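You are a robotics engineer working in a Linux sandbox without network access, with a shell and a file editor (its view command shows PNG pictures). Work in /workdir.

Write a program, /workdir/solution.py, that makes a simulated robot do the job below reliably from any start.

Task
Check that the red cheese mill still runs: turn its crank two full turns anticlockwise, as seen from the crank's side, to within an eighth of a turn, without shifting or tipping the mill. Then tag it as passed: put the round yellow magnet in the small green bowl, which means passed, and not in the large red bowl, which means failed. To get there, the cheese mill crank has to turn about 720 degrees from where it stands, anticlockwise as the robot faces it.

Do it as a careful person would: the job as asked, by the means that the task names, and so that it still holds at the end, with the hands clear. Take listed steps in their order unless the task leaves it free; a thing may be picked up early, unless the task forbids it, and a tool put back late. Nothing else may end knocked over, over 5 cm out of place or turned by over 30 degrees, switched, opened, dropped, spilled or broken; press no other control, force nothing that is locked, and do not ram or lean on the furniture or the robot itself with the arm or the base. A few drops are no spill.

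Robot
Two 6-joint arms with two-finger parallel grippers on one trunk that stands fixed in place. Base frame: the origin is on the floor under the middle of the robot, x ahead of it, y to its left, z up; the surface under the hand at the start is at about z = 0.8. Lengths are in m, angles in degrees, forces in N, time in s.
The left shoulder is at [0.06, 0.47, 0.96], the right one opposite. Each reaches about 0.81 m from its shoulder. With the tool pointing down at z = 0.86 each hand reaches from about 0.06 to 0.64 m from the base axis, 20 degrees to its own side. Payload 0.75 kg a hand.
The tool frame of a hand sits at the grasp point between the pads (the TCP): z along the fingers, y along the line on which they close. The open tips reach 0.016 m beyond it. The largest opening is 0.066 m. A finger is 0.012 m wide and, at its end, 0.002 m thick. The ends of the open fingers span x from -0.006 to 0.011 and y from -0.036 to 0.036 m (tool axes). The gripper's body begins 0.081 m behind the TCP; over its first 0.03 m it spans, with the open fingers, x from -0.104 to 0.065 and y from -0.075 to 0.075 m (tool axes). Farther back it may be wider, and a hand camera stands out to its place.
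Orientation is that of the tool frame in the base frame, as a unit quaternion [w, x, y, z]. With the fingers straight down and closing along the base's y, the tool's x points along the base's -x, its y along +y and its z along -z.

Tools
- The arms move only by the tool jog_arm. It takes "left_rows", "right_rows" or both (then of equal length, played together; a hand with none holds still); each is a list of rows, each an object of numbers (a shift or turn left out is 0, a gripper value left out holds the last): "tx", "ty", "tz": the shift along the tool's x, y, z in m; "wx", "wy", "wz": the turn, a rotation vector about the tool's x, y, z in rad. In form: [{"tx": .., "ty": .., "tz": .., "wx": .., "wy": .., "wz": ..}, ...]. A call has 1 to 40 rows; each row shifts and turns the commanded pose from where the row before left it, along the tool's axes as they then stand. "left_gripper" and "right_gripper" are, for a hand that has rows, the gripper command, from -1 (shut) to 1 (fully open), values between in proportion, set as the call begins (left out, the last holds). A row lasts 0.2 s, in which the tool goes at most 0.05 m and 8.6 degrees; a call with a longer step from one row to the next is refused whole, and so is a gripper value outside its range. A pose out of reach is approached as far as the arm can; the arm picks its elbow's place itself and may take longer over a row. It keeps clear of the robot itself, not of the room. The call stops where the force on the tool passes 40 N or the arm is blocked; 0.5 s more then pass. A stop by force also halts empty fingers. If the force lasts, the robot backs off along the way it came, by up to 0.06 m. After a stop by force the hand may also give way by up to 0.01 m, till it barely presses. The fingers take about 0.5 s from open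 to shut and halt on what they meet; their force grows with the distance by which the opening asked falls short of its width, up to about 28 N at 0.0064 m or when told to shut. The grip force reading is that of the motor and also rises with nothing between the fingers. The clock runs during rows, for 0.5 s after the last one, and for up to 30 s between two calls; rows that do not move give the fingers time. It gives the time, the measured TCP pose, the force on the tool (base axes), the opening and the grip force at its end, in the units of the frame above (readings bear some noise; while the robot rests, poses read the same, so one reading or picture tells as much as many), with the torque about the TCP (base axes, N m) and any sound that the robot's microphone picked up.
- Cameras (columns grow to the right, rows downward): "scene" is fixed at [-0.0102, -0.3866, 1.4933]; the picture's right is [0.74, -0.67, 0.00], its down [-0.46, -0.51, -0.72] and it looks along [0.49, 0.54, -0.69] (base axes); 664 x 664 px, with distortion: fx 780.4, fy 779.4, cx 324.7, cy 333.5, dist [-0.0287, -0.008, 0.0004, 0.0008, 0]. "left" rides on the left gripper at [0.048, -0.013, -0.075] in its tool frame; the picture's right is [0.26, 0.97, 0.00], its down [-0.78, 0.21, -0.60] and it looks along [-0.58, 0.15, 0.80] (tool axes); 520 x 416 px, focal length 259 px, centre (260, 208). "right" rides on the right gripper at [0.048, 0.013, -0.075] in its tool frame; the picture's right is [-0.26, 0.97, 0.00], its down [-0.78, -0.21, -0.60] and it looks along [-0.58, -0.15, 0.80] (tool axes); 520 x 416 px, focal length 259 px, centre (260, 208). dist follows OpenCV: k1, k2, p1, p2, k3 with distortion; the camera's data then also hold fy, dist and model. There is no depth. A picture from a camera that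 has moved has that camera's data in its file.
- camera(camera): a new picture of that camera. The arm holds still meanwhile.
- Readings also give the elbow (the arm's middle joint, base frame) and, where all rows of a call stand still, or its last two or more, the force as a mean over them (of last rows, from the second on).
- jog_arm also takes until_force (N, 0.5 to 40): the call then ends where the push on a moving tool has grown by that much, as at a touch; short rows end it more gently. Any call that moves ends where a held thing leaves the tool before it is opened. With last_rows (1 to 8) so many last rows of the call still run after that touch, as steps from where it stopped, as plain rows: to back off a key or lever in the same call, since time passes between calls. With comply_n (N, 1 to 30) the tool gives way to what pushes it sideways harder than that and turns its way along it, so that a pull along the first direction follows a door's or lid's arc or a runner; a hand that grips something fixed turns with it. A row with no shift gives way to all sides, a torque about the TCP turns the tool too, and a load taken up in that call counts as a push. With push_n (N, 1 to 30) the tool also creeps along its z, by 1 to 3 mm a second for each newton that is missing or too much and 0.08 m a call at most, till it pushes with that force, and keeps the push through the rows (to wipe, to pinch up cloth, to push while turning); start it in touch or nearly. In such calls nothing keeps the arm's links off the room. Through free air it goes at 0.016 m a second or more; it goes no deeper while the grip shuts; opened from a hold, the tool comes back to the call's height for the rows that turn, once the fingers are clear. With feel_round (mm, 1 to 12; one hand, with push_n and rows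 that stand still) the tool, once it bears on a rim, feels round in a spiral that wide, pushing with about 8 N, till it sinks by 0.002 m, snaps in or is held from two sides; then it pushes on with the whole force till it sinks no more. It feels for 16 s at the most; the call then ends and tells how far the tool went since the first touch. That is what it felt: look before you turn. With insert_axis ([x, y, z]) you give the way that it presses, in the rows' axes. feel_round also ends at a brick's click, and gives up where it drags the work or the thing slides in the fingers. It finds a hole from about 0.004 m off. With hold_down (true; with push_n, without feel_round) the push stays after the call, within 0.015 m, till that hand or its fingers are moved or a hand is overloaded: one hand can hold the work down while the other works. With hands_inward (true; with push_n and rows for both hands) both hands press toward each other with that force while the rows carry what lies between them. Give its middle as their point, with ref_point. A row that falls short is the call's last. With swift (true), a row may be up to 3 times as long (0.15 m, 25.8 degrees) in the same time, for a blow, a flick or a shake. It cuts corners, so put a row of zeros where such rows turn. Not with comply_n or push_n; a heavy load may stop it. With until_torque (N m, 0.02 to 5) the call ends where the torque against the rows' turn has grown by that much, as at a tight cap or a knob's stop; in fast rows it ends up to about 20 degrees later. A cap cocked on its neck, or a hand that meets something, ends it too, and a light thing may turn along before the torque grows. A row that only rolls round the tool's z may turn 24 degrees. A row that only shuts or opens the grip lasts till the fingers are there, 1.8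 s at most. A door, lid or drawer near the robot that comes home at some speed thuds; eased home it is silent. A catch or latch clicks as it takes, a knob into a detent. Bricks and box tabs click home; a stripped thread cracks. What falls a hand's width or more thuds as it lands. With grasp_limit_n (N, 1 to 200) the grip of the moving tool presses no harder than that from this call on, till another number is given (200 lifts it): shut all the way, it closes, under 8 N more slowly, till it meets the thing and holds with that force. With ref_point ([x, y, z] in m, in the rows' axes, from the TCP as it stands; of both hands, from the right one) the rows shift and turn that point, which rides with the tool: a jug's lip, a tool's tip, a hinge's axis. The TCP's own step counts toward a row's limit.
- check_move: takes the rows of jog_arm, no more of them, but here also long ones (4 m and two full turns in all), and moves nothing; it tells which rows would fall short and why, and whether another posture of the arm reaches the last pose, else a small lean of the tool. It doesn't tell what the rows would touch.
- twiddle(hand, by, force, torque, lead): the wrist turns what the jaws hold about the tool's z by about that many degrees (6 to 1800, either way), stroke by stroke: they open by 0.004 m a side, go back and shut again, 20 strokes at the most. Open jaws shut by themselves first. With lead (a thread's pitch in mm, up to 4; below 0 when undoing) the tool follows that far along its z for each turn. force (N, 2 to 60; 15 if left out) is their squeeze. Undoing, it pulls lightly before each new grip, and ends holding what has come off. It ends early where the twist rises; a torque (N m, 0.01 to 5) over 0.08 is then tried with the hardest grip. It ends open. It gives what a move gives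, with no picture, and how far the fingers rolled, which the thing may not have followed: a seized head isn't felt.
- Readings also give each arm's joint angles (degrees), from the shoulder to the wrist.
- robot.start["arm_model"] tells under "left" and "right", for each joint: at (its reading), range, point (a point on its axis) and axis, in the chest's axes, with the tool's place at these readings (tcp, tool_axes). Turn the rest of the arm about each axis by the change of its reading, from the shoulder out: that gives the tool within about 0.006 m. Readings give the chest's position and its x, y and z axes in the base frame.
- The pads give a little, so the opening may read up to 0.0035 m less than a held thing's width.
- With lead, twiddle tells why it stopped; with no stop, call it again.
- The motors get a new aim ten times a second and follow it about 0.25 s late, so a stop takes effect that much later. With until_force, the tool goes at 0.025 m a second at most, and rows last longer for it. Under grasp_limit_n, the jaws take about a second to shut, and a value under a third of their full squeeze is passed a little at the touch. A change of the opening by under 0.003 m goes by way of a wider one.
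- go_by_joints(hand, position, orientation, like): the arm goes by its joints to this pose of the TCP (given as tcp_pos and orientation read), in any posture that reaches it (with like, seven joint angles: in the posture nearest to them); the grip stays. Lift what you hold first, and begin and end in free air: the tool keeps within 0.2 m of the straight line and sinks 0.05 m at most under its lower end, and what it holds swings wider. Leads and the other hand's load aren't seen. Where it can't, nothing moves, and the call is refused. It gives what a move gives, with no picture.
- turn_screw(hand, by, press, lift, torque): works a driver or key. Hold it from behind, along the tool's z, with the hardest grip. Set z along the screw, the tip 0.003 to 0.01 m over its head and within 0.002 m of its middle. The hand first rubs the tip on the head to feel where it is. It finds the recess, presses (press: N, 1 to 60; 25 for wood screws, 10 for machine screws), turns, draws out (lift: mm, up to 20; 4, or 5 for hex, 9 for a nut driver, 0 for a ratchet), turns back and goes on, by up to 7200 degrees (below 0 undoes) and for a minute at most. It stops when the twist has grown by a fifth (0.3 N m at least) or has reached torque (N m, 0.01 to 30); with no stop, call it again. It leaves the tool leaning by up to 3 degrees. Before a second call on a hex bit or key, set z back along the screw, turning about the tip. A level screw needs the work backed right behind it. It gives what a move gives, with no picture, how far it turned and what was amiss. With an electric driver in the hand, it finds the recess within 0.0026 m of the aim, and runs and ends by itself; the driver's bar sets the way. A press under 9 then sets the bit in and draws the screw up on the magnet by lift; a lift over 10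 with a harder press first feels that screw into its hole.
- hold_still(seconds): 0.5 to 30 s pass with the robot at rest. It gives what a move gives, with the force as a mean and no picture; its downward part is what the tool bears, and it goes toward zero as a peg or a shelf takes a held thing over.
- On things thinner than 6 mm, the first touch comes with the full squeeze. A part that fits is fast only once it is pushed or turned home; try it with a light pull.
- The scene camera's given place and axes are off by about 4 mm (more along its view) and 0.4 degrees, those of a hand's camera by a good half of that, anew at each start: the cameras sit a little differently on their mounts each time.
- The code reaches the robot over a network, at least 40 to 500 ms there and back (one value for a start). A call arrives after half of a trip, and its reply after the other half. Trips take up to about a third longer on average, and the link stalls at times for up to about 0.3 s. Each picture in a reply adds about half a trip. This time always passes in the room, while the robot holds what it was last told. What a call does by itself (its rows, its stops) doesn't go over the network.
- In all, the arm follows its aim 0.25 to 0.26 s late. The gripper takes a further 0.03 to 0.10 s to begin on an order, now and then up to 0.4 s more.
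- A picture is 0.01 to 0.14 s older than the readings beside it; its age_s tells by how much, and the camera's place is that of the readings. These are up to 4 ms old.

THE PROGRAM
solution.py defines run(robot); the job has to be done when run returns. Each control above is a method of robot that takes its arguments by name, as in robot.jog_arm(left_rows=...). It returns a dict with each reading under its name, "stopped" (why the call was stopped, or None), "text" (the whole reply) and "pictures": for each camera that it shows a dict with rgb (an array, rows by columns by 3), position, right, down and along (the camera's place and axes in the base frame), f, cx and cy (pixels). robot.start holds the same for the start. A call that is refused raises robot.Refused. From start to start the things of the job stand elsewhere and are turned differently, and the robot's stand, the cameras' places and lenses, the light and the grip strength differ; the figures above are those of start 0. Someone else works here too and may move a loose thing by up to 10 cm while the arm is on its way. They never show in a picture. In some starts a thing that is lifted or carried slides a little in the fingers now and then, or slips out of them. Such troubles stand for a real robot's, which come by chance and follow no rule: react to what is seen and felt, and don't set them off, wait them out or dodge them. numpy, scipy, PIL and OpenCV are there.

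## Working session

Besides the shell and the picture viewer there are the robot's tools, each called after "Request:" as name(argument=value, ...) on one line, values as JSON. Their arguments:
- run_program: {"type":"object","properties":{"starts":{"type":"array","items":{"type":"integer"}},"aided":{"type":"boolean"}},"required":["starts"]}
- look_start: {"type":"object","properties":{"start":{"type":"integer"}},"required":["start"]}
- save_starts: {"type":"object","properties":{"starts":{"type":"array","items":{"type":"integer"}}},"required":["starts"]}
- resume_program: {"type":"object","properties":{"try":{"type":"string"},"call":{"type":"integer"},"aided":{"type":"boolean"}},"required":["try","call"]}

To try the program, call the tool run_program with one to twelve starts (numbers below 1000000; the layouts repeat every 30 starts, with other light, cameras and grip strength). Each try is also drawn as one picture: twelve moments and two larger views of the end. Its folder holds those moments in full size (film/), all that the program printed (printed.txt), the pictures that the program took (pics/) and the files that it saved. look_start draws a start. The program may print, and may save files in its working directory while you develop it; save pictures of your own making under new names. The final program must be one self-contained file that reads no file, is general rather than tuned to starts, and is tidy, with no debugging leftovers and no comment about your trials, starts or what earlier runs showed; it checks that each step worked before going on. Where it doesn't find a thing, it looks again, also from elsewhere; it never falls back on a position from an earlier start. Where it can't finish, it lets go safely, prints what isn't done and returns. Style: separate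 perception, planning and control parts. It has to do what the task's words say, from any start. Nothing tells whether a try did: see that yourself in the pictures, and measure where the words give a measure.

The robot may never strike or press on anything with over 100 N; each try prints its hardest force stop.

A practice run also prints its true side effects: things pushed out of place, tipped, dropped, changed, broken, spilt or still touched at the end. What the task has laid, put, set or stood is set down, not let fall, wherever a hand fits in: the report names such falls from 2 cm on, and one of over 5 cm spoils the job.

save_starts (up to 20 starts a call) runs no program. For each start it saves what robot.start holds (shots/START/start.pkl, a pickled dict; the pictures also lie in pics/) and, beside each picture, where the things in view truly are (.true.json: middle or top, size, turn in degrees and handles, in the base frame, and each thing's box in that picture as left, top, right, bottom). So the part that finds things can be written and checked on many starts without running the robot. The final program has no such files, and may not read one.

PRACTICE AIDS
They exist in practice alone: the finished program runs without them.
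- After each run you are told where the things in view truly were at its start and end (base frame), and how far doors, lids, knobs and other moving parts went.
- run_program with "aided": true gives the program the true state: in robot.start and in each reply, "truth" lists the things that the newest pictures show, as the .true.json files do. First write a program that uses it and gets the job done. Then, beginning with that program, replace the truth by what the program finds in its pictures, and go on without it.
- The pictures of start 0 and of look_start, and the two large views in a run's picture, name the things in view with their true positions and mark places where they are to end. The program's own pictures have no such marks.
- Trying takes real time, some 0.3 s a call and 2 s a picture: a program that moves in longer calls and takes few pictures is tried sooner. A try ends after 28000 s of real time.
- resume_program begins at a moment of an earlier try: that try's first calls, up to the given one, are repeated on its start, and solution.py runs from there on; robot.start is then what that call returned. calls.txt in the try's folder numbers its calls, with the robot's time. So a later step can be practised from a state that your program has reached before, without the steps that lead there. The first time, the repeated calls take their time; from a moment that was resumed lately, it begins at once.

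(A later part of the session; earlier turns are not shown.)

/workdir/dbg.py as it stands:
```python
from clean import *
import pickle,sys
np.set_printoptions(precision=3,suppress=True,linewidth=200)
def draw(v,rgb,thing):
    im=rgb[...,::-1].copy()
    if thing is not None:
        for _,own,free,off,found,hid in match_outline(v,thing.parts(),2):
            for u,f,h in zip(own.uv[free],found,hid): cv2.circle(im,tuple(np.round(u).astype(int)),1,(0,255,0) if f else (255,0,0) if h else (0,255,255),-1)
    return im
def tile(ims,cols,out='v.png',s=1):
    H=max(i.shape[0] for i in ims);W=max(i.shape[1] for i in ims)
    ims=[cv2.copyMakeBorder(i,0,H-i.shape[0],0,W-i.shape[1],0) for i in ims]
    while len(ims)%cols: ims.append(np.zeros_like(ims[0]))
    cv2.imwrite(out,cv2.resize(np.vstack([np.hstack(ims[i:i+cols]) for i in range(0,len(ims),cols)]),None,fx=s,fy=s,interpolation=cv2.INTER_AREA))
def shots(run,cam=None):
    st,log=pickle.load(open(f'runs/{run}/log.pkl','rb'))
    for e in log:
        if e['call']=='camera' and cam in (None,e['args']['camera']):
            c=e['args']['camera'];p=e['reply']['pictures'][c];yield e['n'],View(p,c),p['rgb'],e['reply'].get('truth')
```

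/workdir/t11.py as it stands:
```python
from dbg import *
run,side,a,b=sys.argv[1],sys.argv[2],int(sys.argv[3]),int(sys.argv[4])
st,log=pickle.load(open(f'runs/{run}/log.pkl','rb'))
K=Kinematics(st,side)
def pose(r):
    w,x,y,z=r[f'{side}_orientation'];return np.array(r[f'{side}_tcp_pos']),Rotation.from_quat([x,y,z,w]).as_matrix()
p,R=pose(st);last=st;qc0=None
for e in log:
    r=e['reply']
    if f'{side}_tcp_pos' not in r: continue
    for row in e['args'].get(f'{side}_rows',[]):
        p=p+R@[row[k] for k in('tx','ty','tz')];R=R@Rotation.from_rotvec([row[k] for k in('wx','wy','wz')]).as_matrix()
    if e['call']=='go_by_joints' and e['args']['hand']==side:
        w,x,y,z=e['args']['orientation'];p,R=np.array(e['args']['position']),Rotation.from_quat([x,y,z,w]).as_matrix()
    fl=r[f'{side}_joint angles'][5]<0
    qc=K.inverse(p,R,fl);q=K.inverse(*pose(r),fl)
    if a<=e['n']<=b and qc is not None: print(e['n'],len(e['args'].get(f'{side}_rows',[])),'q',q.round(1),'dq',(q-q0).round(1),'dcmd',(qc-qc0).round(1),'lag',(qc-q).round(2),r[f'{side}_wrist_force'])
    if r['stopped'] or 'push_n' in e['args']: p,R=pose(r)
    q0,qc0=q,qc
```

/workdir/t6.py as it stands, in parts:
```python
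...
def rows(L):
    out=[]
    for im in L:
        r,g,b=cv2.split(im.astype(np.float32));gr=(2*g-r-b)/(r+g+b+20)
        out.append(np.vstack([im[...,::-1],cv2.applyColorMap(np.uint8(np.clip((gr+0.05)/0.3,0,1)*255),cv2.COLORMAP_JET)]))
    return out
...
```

View /workdir/v.png

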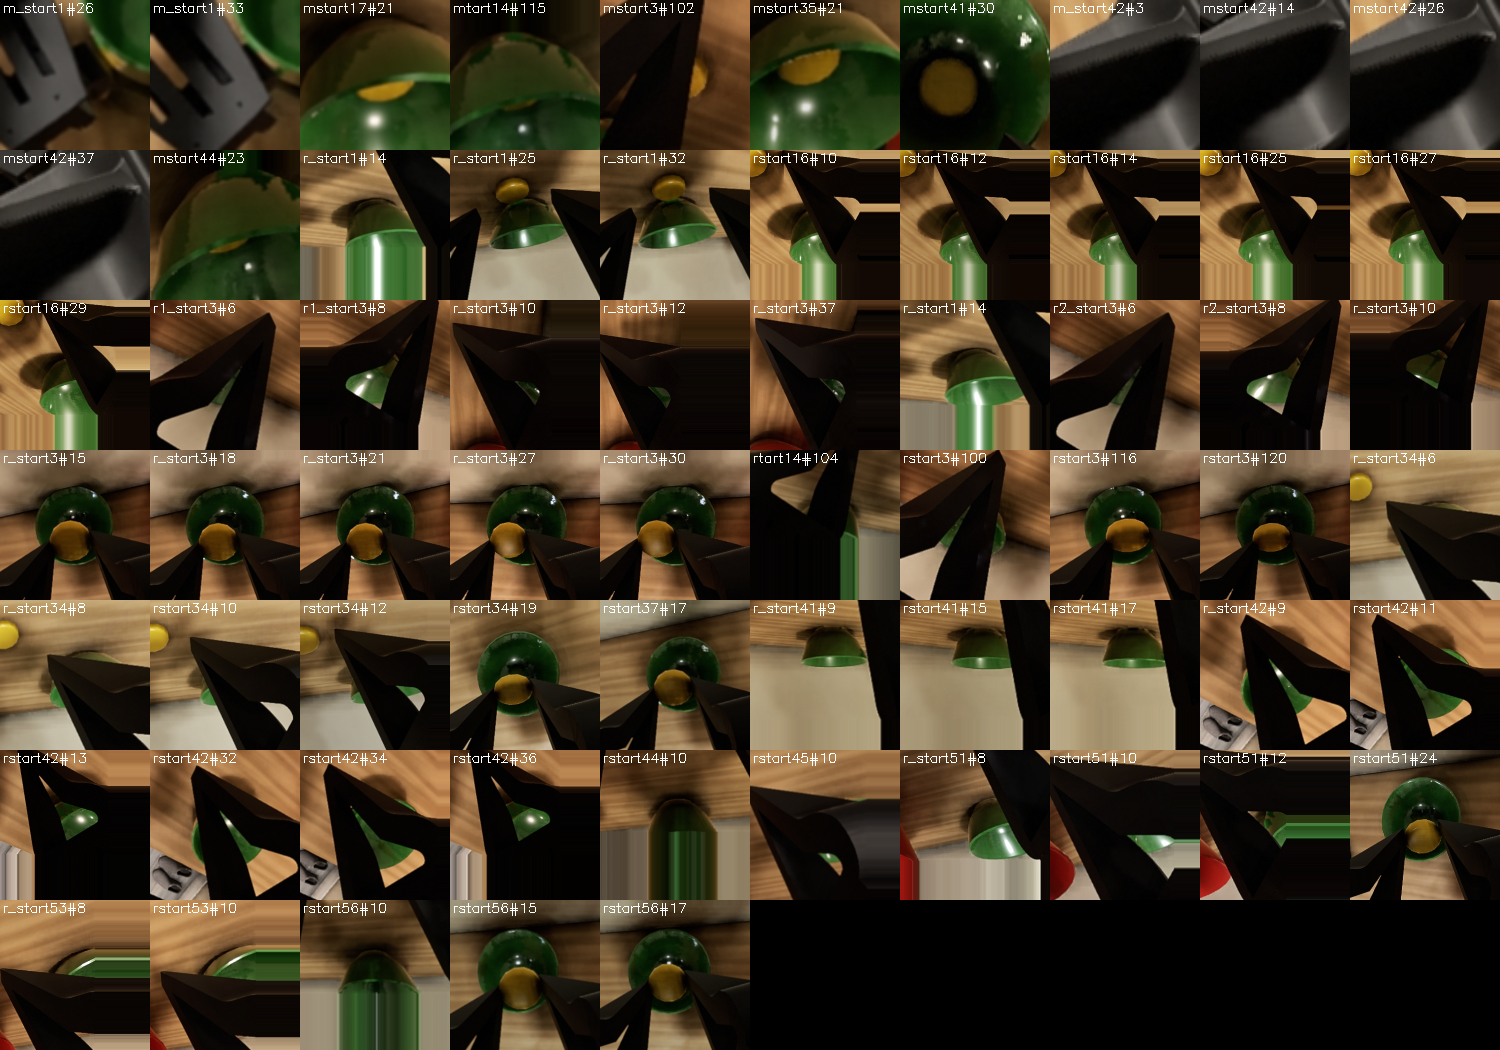

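```bash
cd /workdir; cat > t15.py <<'E'
from dbg import *
import glob
A=[]
for d in sorted(glob.glob(sys.argv[1])):
    st,log=pickle.load(open(d+'/log.pkl','rb'));off={}
    for side in ('left','right'):
        w,x,y,z=st[f'{side}_orientation'];R=Rotation.from_quat([x,y,z,w]).as_matrix();off[side]=R.T@(np.array(st['pictures'][side]['position'])-st[f'{side}_tcp_pos'])
    for a,e in zip(log,log[1:]):
        if e['call']=='camera' and a['call']=='jog_arm' and (s:=e['args']['camera'])!='scene' and f'{s}_rows' in a['args']:
            r=a['reply'];w,x,y,z=r[f'{s}_orientation'];R=Rotation.from_quat([x,y,z,w]).as_matrix()
            dd=np.array(e['reply']['pictures'][s]['position'])-(r[f'{s}_tcp_pos']+R@off[s]);rows=a['args'][f'{s}_rows']
            A.append([max(np.linalg.norm([row[k] for k in('tx','ty','tz')]) for row in rows[-3:])*1000,np.linalg.norm(dd)*1000])
A=np.array(A)
for lo,hi in((0,4),(4,9),(9,50)):
    k=(A[:,0]>=lo)&(A[:,0]<hi);print(lo,hi,k.sum(),np.percentile(A[k,1],[50,90,100]) if k.any() else '')
E
python3 t15.py 'runs/01[34]*'; python3 t11.py 014_start51 right 19 28;python3 t11.py 014_start37 right 14 23
```

```text
0 4 14 [1.344 1.68  2.167]
4 9 178 [1.236 1.879 2.928]
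9 50 105 [1.157 1.763 2.384]
19 4 q [ 44.7  33.9  85.3 -10.6  57.6  69.7] dq [ 0.  -1.5 -0.6  0.3  2.4 -0.9] dcmd [-0.  -3.8 -1.   0.3  2.8 -0.9] lag [ 0.   -2.37 -0.39  0.14  1.02 -0.15] [-3.0, -1.6, -8.9]
20 40 q [ 42.1  33.8  72.7 -14.4  51.7 -71.3] dq [  -2.6   -0.1  -12.6   -3.7   -5.9 -141.1] dcmd [  -2.7    2.3  -13.    -3.8   -6.2 -141.5] lag [-0.14 -0.04 -0.84  0.09  0.7  -0.61] [-16.2, -13.2, -1.0]
21 24 q [  39.5   42.9   60.6  -16.1   44.6 -152.1] dq [ -2.6   9.  -12.1  -1.7  -7.2 -80.8] dcmd [ -2.6   9.  -12.1  -1.4  -7.6 -80.7] lag [-0.11 -0.08 -0.82  0.4   0.31 -0.52] [-19.6, -15.4, -1.0]
23 6 q [  39.8   48.5   53.9  -16.    45.5 -152. ] dq [ 0.4  5.7 -6.7  0.   0.9  0.1] dcmd [ 0.7  5.3 -5.9 -0.4  0.8  0.5] lag [ 0.23 -0.41 -0.03 -0.03  0.22 -0.08] [-21.0, -19.7, -1.2]
25 12 q [  38.8   61.8   37.2  -14.3   48.5 -154.7] dq [ -1.   13.3 -16.7   1.7   3.   -2.6] dcmd [ -1.4  12.8 -16.    1.9   2.7  -2.9] lag [-0.13 -0.87  0.71  0.15 -0.03 -0.39] [-27.4, -21.2, 1.3]
26 3 q [  38.7   61.8   37.2  -14.    48.3 -154.8] dq [-0.1 -0.  -0.   0.3 -0.1 -0.2] dcmd [0. 0. 0. 0. 0. 0.] lag [-0.07 -0.86  0.72 -0.13  0.1  -0.22] [-23.1, -18.3, 1.1]
27 15 q [  40.3   44.3   59.2  -16.5   44.5 -151.4] dq [  1.6 -17.5  22.   -2.5  -3.8   3.5] dcmd [  1.9 -18.9  21.1  -2.2  -2.8   3.5] lag [ 0.28 -2.32 -0.21  0.16  1.13 -0.22] [22.4, 19.3, -1.0]
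14 3 q [ 25.   21.2 110.9  -0.1  48.1  24.8] dq [ 0.3  0.1 -0.1 -0.1  0.   0.2] dcmd [-0.1 -0.9 -0.2  0.2  0.2 -0.1] lag [-0.26 -0.13  0.1   0.14 -0.02 -0.24] [-7.8, -2.9, 5.3]
15 4 q [ 25.   19.3 109.8  -0.1  51.5  24.8] dq [-0.  -1.9 -1.1 -0.1  3.4  0. ] dcmd [-0.  -4.1 -1.7  0.   3.5 -0. ] lag [-0.24 -2.34 -0.54  0.22  0.12 -0.27] [-1.1, -0.3, -9.5]
16 32 q [  23.9   38.4   68.5  -16.5   46.1 -148. ] dq [  -1.1   19.2  -41.3  -16.4   -5.4 -172.8] dcmd [  -1.2   21.1  -41.5  -16.3   -5.5 -172.6] lag [-0.41 -0.39 -0.79  0.23  0.03 -0.12] [-21.6, -9.3, -1.8]
18 6 q [  23.5   40.    71.1  -17.4   42.3 -146.6] dq [-0.4  1.5  2.5 -1.  -3.9  1.4] dcmd [-0.4  1.7  3.1 -0.8 -3.8  1.4] lag [-0.45 -0.25 -0.21  0.36  0.08 -0.1 ] [4.7, 3.0, 5.9]
20 16 q [  22.    50.2   61.1  -16.7   40.9 -148.1] dq [-1.6 10.3 -9.9  0.8 -1.4 -1.6] dcmd [ -1.5  10.5 -10.3   1.   -1.5  -1.9] lag [-0.35 -0.02 -0.53  0.61 -0.05 -0.43] [-21.1, -7.3, 5.4]
21 3 q [  21.8   50.4   60.7  -16.2   41.  -148.6] dq [-0.2  0.1 -0.4  0.5  0.1 -0.5] dcmd [0. 0. 0. 0. 0. 0.] lag [-0.18 -0.16 -0.12  0.12 -0.14  0.06] [-9.9, -3.5, 5.9]
22 12 q [  23.7   38.    72.2  -17.1   44.  -146.8] dq [  1.9 -12.3  11.5  -0.9   3.    1.9] dcmd [  2.1 -15.2  12.2  -0.8   3.    1.9] lag [-0.01 -3.04  0.59  0.18 -0.08  0.06] [21.1, 8.4, -3.4]
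```

```bash
cd /workdir && cat build.sh && wc -l src/*.py && cat src/10_head.py src/20_things.py src/30_view.py
```

```text
#!/bin/bash
cd /workdir; cat src/*.py > clean.py
if [ "$1" = final ]; then cp clean.py solution.py; else (cat clean.py; [ "$1" = tag ] && echo "_SKIP_CRANK = True" || echo "_SKIP_CRANK = False"; cat dev.py) > solution.py; fi
python3 -c "import solution"
   69 src/10_head.py
  103 src/20_things.py
  195 src/30_view.py
   75 src/40_find.py
  113 src/45_round.py
   87 src/50_kin.py
   96 src/55_crankplan.py
  161 src/60_reach.py
  121 src/70_arm.py
  118 src/80_crank.py
  185 src/85_tag.py
   17 src/95_main.py
 1340 total
"""Turn the cheese mill's crank twice, then put the yellow magnet in the green bowl.

The mill stands loose, so its knob is never clamped: one finger of the open hand pushes it round
while the hand rolls along with the crank. Hand cameras guide every contact, because the fingers
lie up to a few centimetres from where the joint readings put them.

Units: metres and degrees. A pose is a position p and a rotation matrix R in the base frame.
"""
from dataclasses import dataclass, replace

import cv2
import numpy as np
from scipy.spatial.distance import cdist
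from scipy.spatial.transform import Rotation

COUNTER_Z = 0.8
WANTED_TURN = 720.0
UP = np.array([0.0, 0.0, 1.0])


class Failed(Exception):
    """A step could not be done."""


# ======================================================================================
# Geometry
# ======================================================================================

def unit(v):
    return np.asarray(v, float) / np.linalg.norm(v)


def turn(axis, angle):
    return Rotation.from_rotvec(unit(axis) * np.radians(angle)).as_matrix()


def wrap(angle):
    return (angle + 180.0) % 360.0 - 180.0


def signed_angle(a, b, axis):
    """The angle about the unit axis that takes a toward b."""
    a, b = a - axis * (a @ axis), b - axis * (b @ axis)
    return np.degrees(np.arctan2(np.cross(a, b) @ axis, a @ b))


def angle_between(R1, R2):
    return np.degrees(np.arccos(np.clip((np.trace(R1.T @ R2) - 1) / 2, -1, 1)))


def frame(z, toward_x):
    """The rotation with this z axis whose x axis lies nearest to toward_x."""
    z = unit(z)
    y = unit(np.cross(z, toward_x))
    return np.column_stack([np.cross(y, z), y, z])


def ring(axis, centre, radius, count=36):
    """Points of a circle about the x, y or z axis (0, 1 or 2)."""
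    angle = np.linspace(0, 2 * np.pi, count, endpoint=False)
    flat = radius * np.column_stack([np.zeros(count), np.cos(angle), np.sin(angle)])
    return np.roll(flat, axis, axis=1) + centre


def lathe(axis, through, profile):
    """Points of a turned shape from its profile of (place along the axis, radius)."""
    return np.vstack([ring(axis, np.add(through, np.eye(3)[axis] * at), r) for at, r in profile])


# ======================================================================================
# Perception: the things, as convex parts of one colour each
# ======================================================================================

@dataclass(frozen=True)
class Part:
    """The convex hull of some points; one in front is covered by no other part."""
    colour: str
    points: np.ndarray
    in_front: bool = False


@dataclass(frozen=True)
class Thing:
    """Something that stands on the counter; its own frame has its origin there, z up."""
    p: np.ndarray
    R: np.ndarray

    def place(self, points):
        return np.asarray(points) @ self.R.T + self.p

    def parts(self):
        return [Part(colour, self.place(points)) for colour, points in self.PARTS]

    def shifted(self, shift):
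        return replace(self, p=self.p + shift)

    def moved(self, change, about):
        """Shifted by change[:3] and turned about a point by the rotation vector change[3:6]."""
        spin = Rotation.from_rotvec(change[3:6], degrees=True).as_matrix()
        return replace(self, p=about + spin @ (self.p - about) + change[:3], R=spin @ self.R)


class MillBody(Thing):
    """The mill without its crank, which lies on the -x side."""
    RADIUS = 0.0573
    SHAFT_Z = 0.148
    FOOT = np.array([0.0, -0.0305, 0.0])
    PARTS = [
        ("red", lathe(2, FOOT, [(0.0125, 0.0515), (0.053, 0.026)])),
        ("red", lathe(2, FOOT, [(0.048, 0.0275), (0.135, 0.0243)])),
        ("red", lathe(1, [0, 0, SHAFT_Z], [(-0.05, 0.041), (0.073, 0.041)])),
        ("red", np.vstack([ring(2, [x, y, z], 0.008, 8) for x in (-0.024, 0.024)
                           for y in (-0.0095, 0.0385) for z in (0.18, 0.245)])),
        ("black", lathe(2, FOOT, [(0.001, RADIUS), (0.0165, RADIUS)])),
    ]


@dataclass(frozen=True)
class Mill(MillBody):
    """The mill with its crank, whose angle counts anticlockwise from hanging down."""
    angle: float

    CRANK_RADIUS = 0.06
    ROD_X = -0.056
    KNOB_X = -0.088
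    KNOB = lathe(0, np.zeros(3), [(-0.021, 0.0073), (-0.018, 0.0103), (0.018, 0.0103), (0.02, 0.009)])

    def parts(self):
        return super().parts() + [Part("black", self.knob_points(self.angle), in_front=True)]

    def moved(self, change, about):
        return replace(super().moved(change, about), angle=self.angle + change[6])

    def axis(self):
        """The shaft's direction, out of the mill."""
        return -self.R[:, 0]

    def hub(self):
        """The middle of the circle that the knob runs on."""
        return self.place([self.KNOB_X, 0, self.SHAFT_Z])

    def radial(self, angle):
        return self.R @ [0, -np.sin(np.radians(angle)), -np.cos(np.radians(angle))]

    def knob(self, angle):
        return self.hub() + self.CRANK_RADIUS * self.radial(angle)

    def knob_points(self, angle):
        return self.knob(angle) + self.KNOB @ self.R.T

    def rod_points(self, angle):
        """The stretch of the steel rod that lies before the red drum."""
        start = self.place([self.ROD_X, 0, self.SHAFT_Z])
        return start + np.outer(np.linspace(0.005, 0.035, 10), self.radial(angle))


class Magnet(Thing):
    NAME, COLOUR, RADIUS, HEIGHT = "magnet", "yellow", 0.015, 0.009
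    PARTS = [(COLOUR, lathe(2, np.zeros(3), [(0.001, 0.0125), (0.004, 0.0147), (0.0075, 0.0148), (HEIGHT, 0.0134)]))]


class GreenBowl(Thing):
    """Known by its rim alone, as its glazed outside mirrors the counter."""
    NAME, COLOUR, RADIUS, HEIGHT = "green bowl", "green", 0.0445, 0.041
    PARTS = [(COLOUR, lathe(2, np.zeros(3), [(0.037, 0.0425), (HEIGHT, RADIUS)]))]


class RedBowl(Thing):
    NAME, COLOUR, RADIUS, HEIGHT = "red bowl", "red", 0.085, 0.071
    PARTS = [(COLOUR, lathe(2, np.zeros(3), [(0.002, 0.036), (0.02, 0.061), (0.066, 0.084), (HEIGHT, RADIUS)]))]


# ======================================================================================
# Perception: pictures and outline fitting
# ======================================================================================

def soft(x, low, high):
    return np.clip((x - low) / (high - low), 0, 1).astype(np.float32)


def sample(image, uv):
    flat = uv.reshape(len(uv), -1, 2).astype(np.float32)
    return cv2.remap(image, flat, None, cv2.INTER_LINEAR).reshape(uv.shape[:-1])


class View:
    """One picture: its camera, and per colour how far each pixel is of it or clearly is not."""

    def __init__(self, picture, camera):
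        self.on_hand = camera != "scene"
        self.origin = np.array(picture["position"], float)
        self.axes = np.array([picture["right"], picture["down"], picture["along"]], float)
        self.focal = np.array([picture["f"], picture.get("fy", picture["f"])])
        self.centre = np.array([picture["cx"], picture["cy"]])
        self.dist = np.array(picture.get("dist", np.zeros(5)), float)
        self.size = np.array(picture["rgb"].shape[1::-1])
        self.classify(picture["rgb"])

    def classify(self, rgb):
        """Black may be the robot in front of a thing, so it is outside of no colour."""
        rgb = cv2.GaussianBlur(rgb[..., :3].astype(np.float32), (0, 0), 0.8)
        r, g, b = cv2.split(rgb)
        self.brightness = rgb.max(axis=2) / np.float32(np.percentile(rgb.max(axis=2), 80))
        greenness = (2 * g - r - b) / (r + g + b + 20)
        greenness -= np.clip(np.median(greenness[self.brightness > 0.5]), -0.06, 0.06)
        warmth = (r - g) / (r + g + 12)
        lack_of_blue = np.log((g + 3) / (b + 3)) + 0.55 * np.minimum(self.brightness, 1.2)
        self.inside = {
            "red": soft(-greenness, 0.10, 0.20) * soft(self.brightness, 0.12, 0.25),
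            "yellow": soft(lack_of_blue, 1.3, 1.6) * soft(warmth, -0.02, 0.02) * soft(-warmth, -0.38, -0.3),
            "green": soft(greenness, 0.08, 0.18) * soft(-warmth, 0.0, 0.12),
        }
        lit = np.maximum.reduce([soft(self.brightness, 0.2, 0.36), self.inside["red"], self.inside["green"]])
        self.outside = {colour: lit * (1 - share) for colour, share in self.inside.items()}
        shade = np.maximum(soft(self.brightness, 0.12, 0.22), soft((r - b) / (r + b + 8), 0.45, 0.6))
        for colour in ("yellow", "green"):
            self.outside[colour] = np.maximum(lit, shade) * (1 - self.inside[colour])
        self.inside["black"] = 1 - lit

    def project(self, points):
        """Pixels and depths of points."""
        local = (np.asarray(points) - self.origin) @ self.axes.T
        depth = local[..., 2]
        xy = local[..., :2] / np.maximum(depth, 1e-3)[..., None]
        if self.dist.any():
            k1, k2, p1, p2, k3 = self.dist
            x, y = np.clip(xy[..., 0], -1, 1), np.clip(xy[..., 1], -1, 1)
            r2 = x * x + y * y
            gain = r2 * (k1 + r2 * (k2 + r2 * k3))
            xy = xy + np.stack([x * gain + 2 * p1 * x * y + p2 * (r2 + 2 * x * x),
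                                y * gain + 2 * p2 * x * y + p1 * (r2 + 2 * y * y)], axis=-1)
        return xy * self.focal + self.centre, depth

    def ray(self, uv):
        xy = (np.asarray(uv, float) - self.centre) / self.focal
        xy = xy / (1 + self.dist[0] * (xy @ xy))
        return unit(np.append(xy, 1.0) @ self.axes)

    def shows(self, uv, margin=0):
        return ((uv >= margin) & (uv <= self.size - 1 - margin)).all(axis=-1)

    def at(self, image, points):
        return sample(image, self.project(points)[0])

    def black_out(self, points):
        """Treat what lies in the outline of these points as a part of the robot."""
        outline = cv2.convexHull(self.project(points)[0].astype(np.int32))
        for image in [self.brightness, *self.inside.values(), *self.outside.values()]:
            cv2.fillConvexPoly(image, outline, 0.0)
        cv2.fillConvexPoly(self.inside["black"], outline, 1.0)


class Silhouette:
    """The outline of one convex part in a view, sampled every few pixels."""

    def __init__(self, view, points, spacing=3.0):
        uv, depth = view.project(points)
        ahead = np.flatnonzero(depth > 0.01)
        if len(ahead) < 4:
            ahead = np.arange(len(points))
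            uv = uv + 1e5
        order = ahead[cv2.convexHull(uv[ahead].astype(np.float32), returnPoints=False).ravel()]
        self.area = cv2.contourArea(uv[order].astype(np.float32))
        sides = np.roll(uv[order], -1, axis=0) - uv[order]
        lengths = np.linalg.norm(sides, axis=1) + 1e-9
        self.side_normals = np.column_stack([sides[:, 1], -sides[:, 0]]) / lengths[:, None]
        self.side_offsets = (uv[order] * self.side_normals).sum(axis=1)
        run = np.append(0, np.cumsum(np.minimum(lengths, 600)))
        at = np.arange(0, run[-1], spacing)
        side = np.searchsorted(run, at, side="right") - 1
        self.first, self.second = order[side], np.roll(order, -1)[side]
        self.share = ((at - run[side]) / np.diff(run)[side])[:, None]
        self.normals = self.side_normals[side]
        self.uv = view.project(self.on(points))[0]

    def on(self, points):
        """The sampled places on the same part in another pose."""
        return points[self.first] * (1 - self.share) + points[self.second] * self.share

    def beyond(self, uv):
        """How many pixels these places lie outside the outline."""
        return (uv @ self.side_normals.T - self.side_offsets).max(axis=1)


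def find_edges(view, colour, uv, normals, reach):
    """Along each normal: the offset of the colour's edge, if one was found, if it may be hidden."""
    band = 6
    steps = np.arange(-2 * reach - band, 2 * reach + band + 1) / 2
    line = uv[:, None] + steps[None, :, None] * normals[:, None]

    def either_side(image):
        total = np.cumsum(np.pad(sample(image, line), ((0, 0), (1, 0))), axis=1)
        means = (total[:, band:] - total[:, :-band]) / band
        return means[:, :-band - 1], means[:, band + 1:]

    if colour == "black":
        before, after = either_side(view.brightness)
        score = soft((after - before) / (after + before + 0.1), 0.05, 0.25) * soft(-before, -0.65, -0.45)
        score += 0.2 * (after - before)
    else:
        score = either_side(view.inside[colour])[0] * either_side(view.outside[colour])[1]
    offsets = steps[band:-band]
    best = np.argmax(score - 0.25 * np.abs(offsets) / reach, axis=1)
    found = score[np.arange(len(best)), best] > 0.4
    hidden = sample(view.inside["black"], uv + 3 * normals) > 0.5
    return offsets[best], found, hidden & ~found


def match_outline(view, parts, reach):
    """For each part: its silhouette and the samples that no other part covers, with their edges."""
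    silhouettes = [Silhouette(view, part.points) for part in parts]
    matches = []
    for index, (part, own) in enumerate(zip(parts, silhouettes)):
        free = view.shows(own.uv, 4)
        for other in silhouettes:
            if other is not own and not part.in_front:
                free &= other.beyond(own.uv) > 2
        free = np.flatnonzero(free)
        if len(free):
            edges = find_edges(view, part.colour, own.uv[free], own.normals[free], reach)
            matches.append((index, own, free) + edges)
    return matches


@dataclass(frozen=True)
class Fit:
    """A thing fitted to a view, with the counts of outline samples for and against it."""
    thing: Thing
    support: int
    against: int

    def agreement(self):
        return self.support / max(self.support + self.against, 1)


def judge(view, thing):
    support = against = 0
    for *_, found, hidden in match_outline(view, thing.parts(), 2):
        support += int(found.sum())
        against += int((~found & ~hidden).sum())
    return Fit(thing, support, against)


def fit_outline(view, guess, spread, reaches, about):
    """Move the guess till its outline lies on the picture's edges.

    spread is how far the guess may be off: in shift (3), in turn (3) and in crank angle.
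    """
    spread = np.asarray(spread, float)
    loose = np.flatnonzero(spread)
    nudges = np.diag(spread)[loose] * 0.01
    change = np.zeros(len(spread))
    for reach in reaches:
        parts = guess.moved(change, about).parts()
        nudged = [guess.moved(change + nudge, about).parts() for nudge in nudges]
        normal_matrix, gradient = np.eye(len(loose)), -change[loose] / spread[loose]
        for index, own, free, offsets, found, _ in match_outline(view, parts, reach):
            used, offsets = free[found], offsets[found]
            shifted = view.project([own.on(other[index].points)[used] for other in nudged])[0]
            slopes = ((shifted - own.uv[used]) * own.normals[used]).sum(axis=2).T / 0.01
            weights = min(0.2, 2.0 / reach ** 1.5) / (1 + (offsets / (0.5 * reach)) ** 2) ** 2
            normal_matrix += slopes.T @ (slopes * weights[:, None])
            gradient += slopes.T @ (weights * offsets)
        change[loose] += np.linalg.solve(normal_matrix, gradient) * spread[loose]
    return judge(view, guess.moved(change, about))
```

```bash
cd /workdir && cat src/40_find.py src/45_round.py
```

```text
# ======================================================================================
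# Perception: finding the mill
# ======================================================================================

WIDE_SEARCH = (40, 30, 22, 16, 12, 8, 6, 4, 3, 3)
FINE_SEARCH = (8, 6, 4, 3, 3)


def fit_mill(view, guess, shift, tilt, yaw, crank=0.0, reaches=WIDE_SEARCH):
    """A hand camera's own errors turn the whole scene about the wrist, which lies behind it."""
    about = view.origin - 0.1 * view.axes[2] if view.on_hand else guess.p
    tilt = tilt if view.on_hand else 0.4
    return fit_outline(view, guess, [shift] * 3 + [tilt, tilt, yaw, crank], reaches, about)


def mill_guesses(view, count=4):
    """The places on the counter at which the mill's middle lines best cover red."""
    core = np.array([[0, -0.03, z] for z in np.arange(0.025, 0.13, 0.015)]
                    + [[0, y, MillBody.SHAFT_Z] for y in np.arange(-0.035, 0.06, 0.015)]
                    + [[0, 0.015, z] for z in np.arange(0.18, 0.24, 0.015)])
    xs, ys = np.meshgrid(np.arange(0.3, 0.85, 0.01), np.arange(-0.5, 0.6, 0.01))
    places = np.column_stack([xs.ravel(), ys.ravel(), np.full(xs.size, COUNTER_Z)])
    evidence = cv2.GaussianBlur(view.inside["red"] - 0.5 * view.outside["red"], (0, 0), 3)
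    scored = []
    for lift in (-0.02, 0.0, 0.02) if view.on_hand else (0.0,):
        score = sample(evidence, view.project(places[:, None] + core + lift * UP)[0]).mean(axis=1)
        for _ in range(count):
            best = np.argmax(score)
            if score[best] > 0.2:
                scored.append((score[best], places[best] + lift * UP))
            score[np.linalg.norm(places - places[best], axis=1) < 0.05] = -1
    scored.sort(key=lambda pair: -pair[0])
    return [MillBody(place, turn(UP, yaw)) for _, place in scored[:2 * count] for yaw in (0, -25, 25)]


def mill_body_at(view, guess, shift=0.015, yaw=3.0):
    """The mill's body if it shows, upright, near the guess; else None."""
    fit = fit_mill(view, MillBody(guess.p, guess.R), shift, 3.0, yaw)
    upright = fit.thing.R[2, 2] > np.cos(np.radians(15))
    return fit.thing if upright and fit.support >= 80 and fit.agreement() >= 0.7 else None


def find_mill_body(view, guess=None):
    """The mill's body, tried at the guess first and then anywhere on the counter; or None."""
    body = None if guess is None else mill_body_at(view, guess)
    for other in mill_guesses(view) if body is None else []:
        body = body or mill_body_at(view, other, 0.03, 12.0)
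    return body


def crank_score(view, mill, angle):
    """How well the black knob and the steel rod show at this angle; about 1.5 at best."""
    knob = Silhouette(view, mill.knob_points(angle))
    if view.shows(knob.uv, 4).mean() < 0.6:
        return -1.0
    offsets, found, _ = find_edges(view, "black", knob.uv, knob.normals, 4)
    cap = mill.knob(angle) + ring(0, [-0.018, 0, 0], 0.005, 12) @ mill.R.T
    cap_is_light = soft(np.median(view.at(view.brightness, cap)), 0.35, 0.7)
    rod, across = mill.rod_points(angle), 0.008 * mill.radial(angle + 90)
    one_side, middle, other_side = (view.at(view.inside["red"], rod + side * across) for side in (-1, 0, 1))
    rod_shows = ((one_side + other_side) / 2 - middle).mean()
    return (found * (1 - np.abs(offsets) / 8)).mean() - cap_is_light + 0.5 * rod_shows


def find_mill(view, guess, expected, within):
    """The mill with its crank, whose angle is sought around the expected one; or None."""
    body = find_mill_body(view, guess)
    if body is None:
        return None
    mill = Mill(body.p, body.R, expected)
    angle = max(expected + np.arange(-within, within, 2.0), key=lambda a: crank_score(view, mill, a))
    mill = fit_mill(view, replace(mill, angle=angle), 0.005, 1.5, 1.5, 5.0, FINE_SEARCH).thing
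    return mill if crank_score(view, mill, mill.angle) > 0.6 else None


# ======================================================================================
# Perception: finding the magnet and the bowls
# ======================================================================================

def outline_of(view, thing):
    return Silhouette(view, thing.parts()[0].points)


def patches(view, colour):
    """The area and the middle of each patch of a colour."""
    mask = cv2.morphologyEx((view.inside[colour] > 0.6).astype(np.uint8), cv2.MORPH_OPEN, np.ones((3, 3)))
    _, _, stats, middles = cv2.connectedComponentsWithStats(mask)
    return zip(stats[1:, cv2.CC_STAT_AREA], middles[1:])


def patch_guesses(view, kind, count=4):
    """Places on the counter at which patches of the kind's colour have about its size."""
    scored = []
    for area, middle in patches(view, kind.COLOUR):
        ray = view.ray(middle)
        if ray[2] > -0.1:
            continue
        x, y, _ = view.origin + ray * (COUNTER_Z + 0.8 * kind.HEIGHT - view.origin[2]) / ray[2]
        guess = kind(np.array([x, y, COUNTER_Z]), np.eye(3))
        share = area / max(outline_of(view, guess).area, 1.0)
        if 0.15 < x < 0.9 and abs(y) < 0.75 and 0.15 < share < 3.0:
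            scored.append((abs(np.log(share)), guess))
    scored.sort(key=lambda pair: pair[0])
    return [guess for _, guess in scored[:count]]


def fit_round(view, guess):
    """The thing fitted from this guess and a score for it, which is 0 if it does not convince."""
    radius = np.sqrt(outline_of(view, guess).area / np.pi)
    reaches = [int(np.clip(share * radius, 2, 45)) for share in 0.7 * 0.68 ** np.arange(9)]
    spread = [0.03, 0.03, 0.015, 2.0, 2.0, 0] if view.on_hand else [0.04, 0.04, 0.004, 0, 0, 0]
    fit = fit_outline(view, guess, spread, reaches, guess.p)
    outline = outline_of(view, fit.thing).uv
    shown = fit.support / max(len(outline), 1)
    on_counter = abs(fit.thing.p[2] - COUNTER_Z) < (0.06 if view.on_hand else 0.025)
    if not (on_counter and shown >= 0.35 and fit.agreement() >= 0.65):
        return fit.thing, 0.0
    within = 0.4 * outline.mean(axis=0) + 0.6 * outline
    filled, empty = (sample(maps[guess.COLOUR], within).sum() for maps in (view.inside, view.outside))
    return fit.thing, shown * fit.agreement() * (filled > 2 * empty)


def find_round(view, kind, guess=None):
    """The magnet or a bowl, wherever it stands on the counter; or None."""
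    guesses = patch_guesses(view, kind)
    if guess is not None and view.shows(view.project(guess.p)[0], -100):
        guesses.append(kind(guess.p, np.eye(3)))
    thing, score = max((fit_round(view, start) for start in guesses), key=lambda pair: pair[1], default=(None, 0))
    return thing if score > 0 else None


def magnet_shows_in(view, bowl):
    """Whether a good part of the magnet shows through the bowl's opening."""
    opening, whole = outline_of(view, bowl), outline_of(view, Magnet(bowl.p, bowl.R)).area
    return any(0.3 < area / whole < 2.5 and opening.beyond(middle[None])[0] < -0.2 * np.sqrt(whole)
               for area, middle in patches(view, Magnet.COLOUR))


def at_height(thing, z):
    return replace(thing, p=np.append(thing.p[:2], z))


class Layout:
    """Where the things stand. All of them shift along with the error of the working hand."""

    HAND_ERROR = 0.04

    def __init__(self, mill):
        self.things = {MillBody: at_height(MillBody(mill.p, mill.R), COUNTER_Z)}
        self.offset = np.zeros(3)
        self.tagged = False

    def __getitem__(self, kind):
        return self.things[kind]

    def counter_z(self):
        return COUNTER_Z + self.offset[2]

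    def shift(self, shift):
        self.things = {kind: thing.shifted(shift) for kind, thing in self.things.items()}
        self.offset = self.offset + shift

    def find(self, view, kind):
        guess = self.things.get(kind)
        if guess is not None and not view.on_hand:
            guess = at_height(guess.shifted(-self.offset), COUNTER_Z)
        if kind is MillBody:
            return mill_body_at(view, guess) if view.on_hand else find_mill_body(view, guess)
        return find_round(view, kind, guess)

    def update(self, view, kinds, aim=None):
        """Look for these kinds and return those seen. The kind aimed at is taken as it is seen."""
        found = {kind: thing for kind in kinds if (thing := self.find(view, kind)) is not None}
        if Magnet in kinds and GreenBowl in found and magnet_shows_in(view, found[GreenBowl]):
            self.tagged = True
        if aim in found:
            shift = found[aim].p - self[aim].p
            self.shift(shift if np.linalg.norm(shift) < self.HAND_ERROR else shift * UP)
        for kind, thing in found.items():
            if not view.on_hand:
                self.things[kind] = thing.shifted(self.offset)
            elif kind is aim:
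                self.things[kind] = thing
            elif kind not in self.things or np.linalg.norm((thing.p - self[kind].p)[:2]) > self.HAND_ERROR:
                self.things[kind] = at_height(thing, self.counter_z())
        return set(found)
```

```bash
cd /workdir && cat src/85_tag.py src/95_main.py
```

```text
# ======================================================================================
# Control: putting the magnet in the green bowl
# ======================================================================================

class TagJob:
    """Finds the magnet and the bowls, picks the magnet up, sets it down and looks that it is in."""

    ATTEMPTS = 7
    SEARCH_SPOTS = [(0.5, -0.25), (0.5, -0.02), (0.35, -0.2), (0.35, 0.08), (0.62, -0.2), (0.5, -0.45),
                    (0.62, -0.02), (0.35, -0.42), (0.35, 0.28)]
    PICK_STAGES = ((0.09, 0.015), (0.035, 0.006), (0.01, 0.004))
    PLACE_STAGES = ((0.08, 0.015), (0.06, 0.005))

    def __init__(self, arms, mill):
        self.arms, self.arm = arms, arms[0]
        self.layout = Layout(mill)
        self.held = None

    def planner(self, arm=None):
        fingers = finger_points(PICK_OPENING if self.held is None else RELEASE_OPENING)
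        points = fingers if self.held is None else np.vstack([fingers, self.held])
        return ReachPlanner((arm or self.arm).kinematics, self.layout, points)

    def check_hold(self):
        if self.held is not None and self.arm.opening() < 1.2 * Magnet.RADIUS:
            self.held = None
            raise Failed("the magnet is not in the fingers")

    def follow(self, path, step):
        try:
            self.arm.follow(path, step)
        finally:
            self.check_hold()

    def move(self, p, R, step):
        self.follow(self.arm.line_to(p, R), step)

    def travel(self, p, R):
        path = self.planner().route(self.arm.joints(), p, R)
        if path is None:
            raise Failed("there is no way for the hand past the things")
        self.follow(path, 0.021)

    def look(self, camera, aim=None):
        view, kinds = self.arm.look(camera), [GreenBowl, RedBowl, MillBody]
        if self.held is None:
            kinds.append(Magnet)
        else:
            p, R = self.arm.pose()
            middle = self.held.mean(axis=0)
            view.black_out((middle + 1.25 * (self.held - middle)) @ R.T + p)
        return self.layout.update(view, kinds, aim)

    def use(self, arm):
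        """Go on with this arm; the other one rests."""
        if arm is not self.arm:
            self.travel(*self.arm.rest)
            self.layout.shift(-self.layout.offset)
            self.arm = arm

    def look_at_spot(self, spot):
        for arm in self.arms if self.held is None else [self.arm]:
            reach = self.planner(arm).best_reach(spot, viewing_offset)
            if reach is not None:
                self.use(arm)
                self.travel(*reach.pose(spot))
                return self.look(arm.side)
        return set()

    def search(self, wanted):
        """Look for these kinds by the scene camera, then by a hand from one place after another."""
        missing = set(wanted) - self.look("scene")
        spots = [self.layout[kind].p for kind in (GreenBowl, Magnet, RedBowl) if kind in self.layout.things]
        for spot in spots + [np.array([x, y, COUNTER_Z]) for x, y in self.SEARCH_SPOTS]:
            if not missing or self.layout.tagged:
                return
            missing -= self.look_at_spot(spot)
        for kind in missing - {RedBowl} if not self.layout.tagged else ():
            raise Failed(f"the {kind.NAME} was not found")

    def choose_arm(self):
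        """The arm that does best at the harder of the two reaches."""
        held = self.magnet_in_hand(leaning(0, 20), pick_offset(20)[0])
        merits = {}
        for arm in self.arms:
            reaches = [self.planner(arm).best_reach(self.layout[Magnet].p, pick_offset, Magnet, 0.09),
                       self.planner(arm).best_reach(self.layout[GreenBowl].p, lambda lean: place_offset(lean, held),
                                                    GreenBowl, 0.08)]
            if None not in reaches:
                merits[arm] = min(reach.merit for reach in reaches)
        if not merits:
            raise Failed("neither arm reaches both the magnet and the green bowl")
        self.use(max(merits, key=merits.get))

    @staticmethod
    def magnet_in_hand(R, offset):
        return (Magnet.PARTS[0][1] - offset) @ R

    def close_in(self, kind, offset_for, stages):
        """Come at a thing by stages of (standoff, tolerance), looking at each; start anew if it moves."""
        reach, stage, tries, first, blind = None, 0, 0, stages[0][0], []
        for _ in range(16):
            spot = self.layout[kind].p
            if reach is None or self.planner().room_for(reach, spot, kind, first, 0.003) < 0.003:
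                reach, stage = self.planner().best_reach(spot, offset_for, kind, first, blind), 0
                if reach is None:
                    raise Failed(f"the hand cannot get at the {kind.NAME}")
            standoff, tolerance = stages[stage]
            if stage == 0:
                self.travel(*reach.pose(spot, standoff))
            else:
                self.move(*reach.pose(spot, standoff), 0.006)
            if kind not in self.look(self.arm.side, kind):
                self.search({kind})
                unmoved = np.linalg.norm(self.layout[kind].p - spot) < 0.03
                blind, reach = blind + [reach] if unmoved else [], None
                continue
            miss = reach.miss(self.arm.pose()[0], self.layout[kind].p, standoff)
            tries += 1
            if miss > 0.025 and stage > 0:
                reach = None
            elif miss < tolerance * (1 if tries < 3 else 1.6):
                stage, tries = stage + 1, 0
                if stage == len(stages):
                    return reach
        raise Failed(f"the hand does not line up with the {kind.NAME}")

    def pick(self):
        self.arm.grip(PICK_OPENING)
        reach = self.close_in(Magnet, pick_offset, self.PICK_STAGES)
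        self.arm.touch_down()
        self.arm.grip(0.0)
        p, R = self.arm.pose()
        self.held = self.magnet_in_hand(reach.R, reach.offset)
        self.move(p + 0.02 * UP, R, 0.006)

    def place(self):
        reach = self.close_in(GreenBowl, lambda lean: place_offset(lean, self.held), self.PLACE_STAGES)
        bowl = self.layout[GreenBowl].p
        self.move(*reach.pose(bowl), 0.005)
        self.release()
        self.move(*reach.pose(bowl, self.PLACE_STAGES[0][0]), 0.008)
        self.look(self.arm.side, GreenBowl)

    def release(self):
        self.held = None
        self.arm.grip(RELEASE_OPENING)

    def put_back(self):
        """Set a held magnet down on the counter where it lay or, failing that, nearer to the mill."""
        for spot in np.linspace(self.layout[Magnet].p, self.layout[MillBody].p, 8):
            reach = self.planner().best_reach(spot, pick_offset, Magnet, 0.05)
            if reach is not None:
                self.travel(*reach.pose(spot, 0.05))
                self.move(*reach.pose(spot, 0.01), 0.005)
                self.arm.touch_down()
                return self.release()
        raise Failed("there is no room to put the magnet back")

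    def withdraw(self):
        if self.held is not None:
            self.put_back()
        self.travel(*self.arm.rest)
        self.arm.grip(FULL_OPENING)

    def attempt(self):
        self.search({Magnet, GreenBowl} | ({RedBowl} - set(self.layout.things)))
        if not self.layout.tagged:
            self.choose_arm()
            self.pick()
            self.place()

    def run(self):
        trouble = "the magnet does not show in the green bowl"
        for _ in range(self.ATTEMPTS):
            for step in (self.attempt, self.withdraw):
                try:
                    step()
                except Failed as failure:
                    trouble = failure
            if self.layout.tagged:
                return
        raise Failed(trouble)


def run(robot):
    left, right = Arm(robot, "left"), Arm(robot, "right")
    crank = CrankJob(left)
    try:
        for arm in (right, left):
            arm.move(*arm.rest)
        crank.run()
    except Failed as failure:
        print(f"Not done: the crank has turned {crank.turned():.0f} of {WANTED_TURN:.0f} degrees "
              f"and the mill is not tagged ({failure}).")
        return
    try:
        TagJob([right, left], crank.mill).run()
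    except Failed as failure:
        print(f"Not done: the crank is turned, but the magnet is not in the green bowl ({failure}).")
        return
    print(f"Done: the crank has turned {crank.turned():.0f} degrees and the magnet lies in the green bowl.")
```

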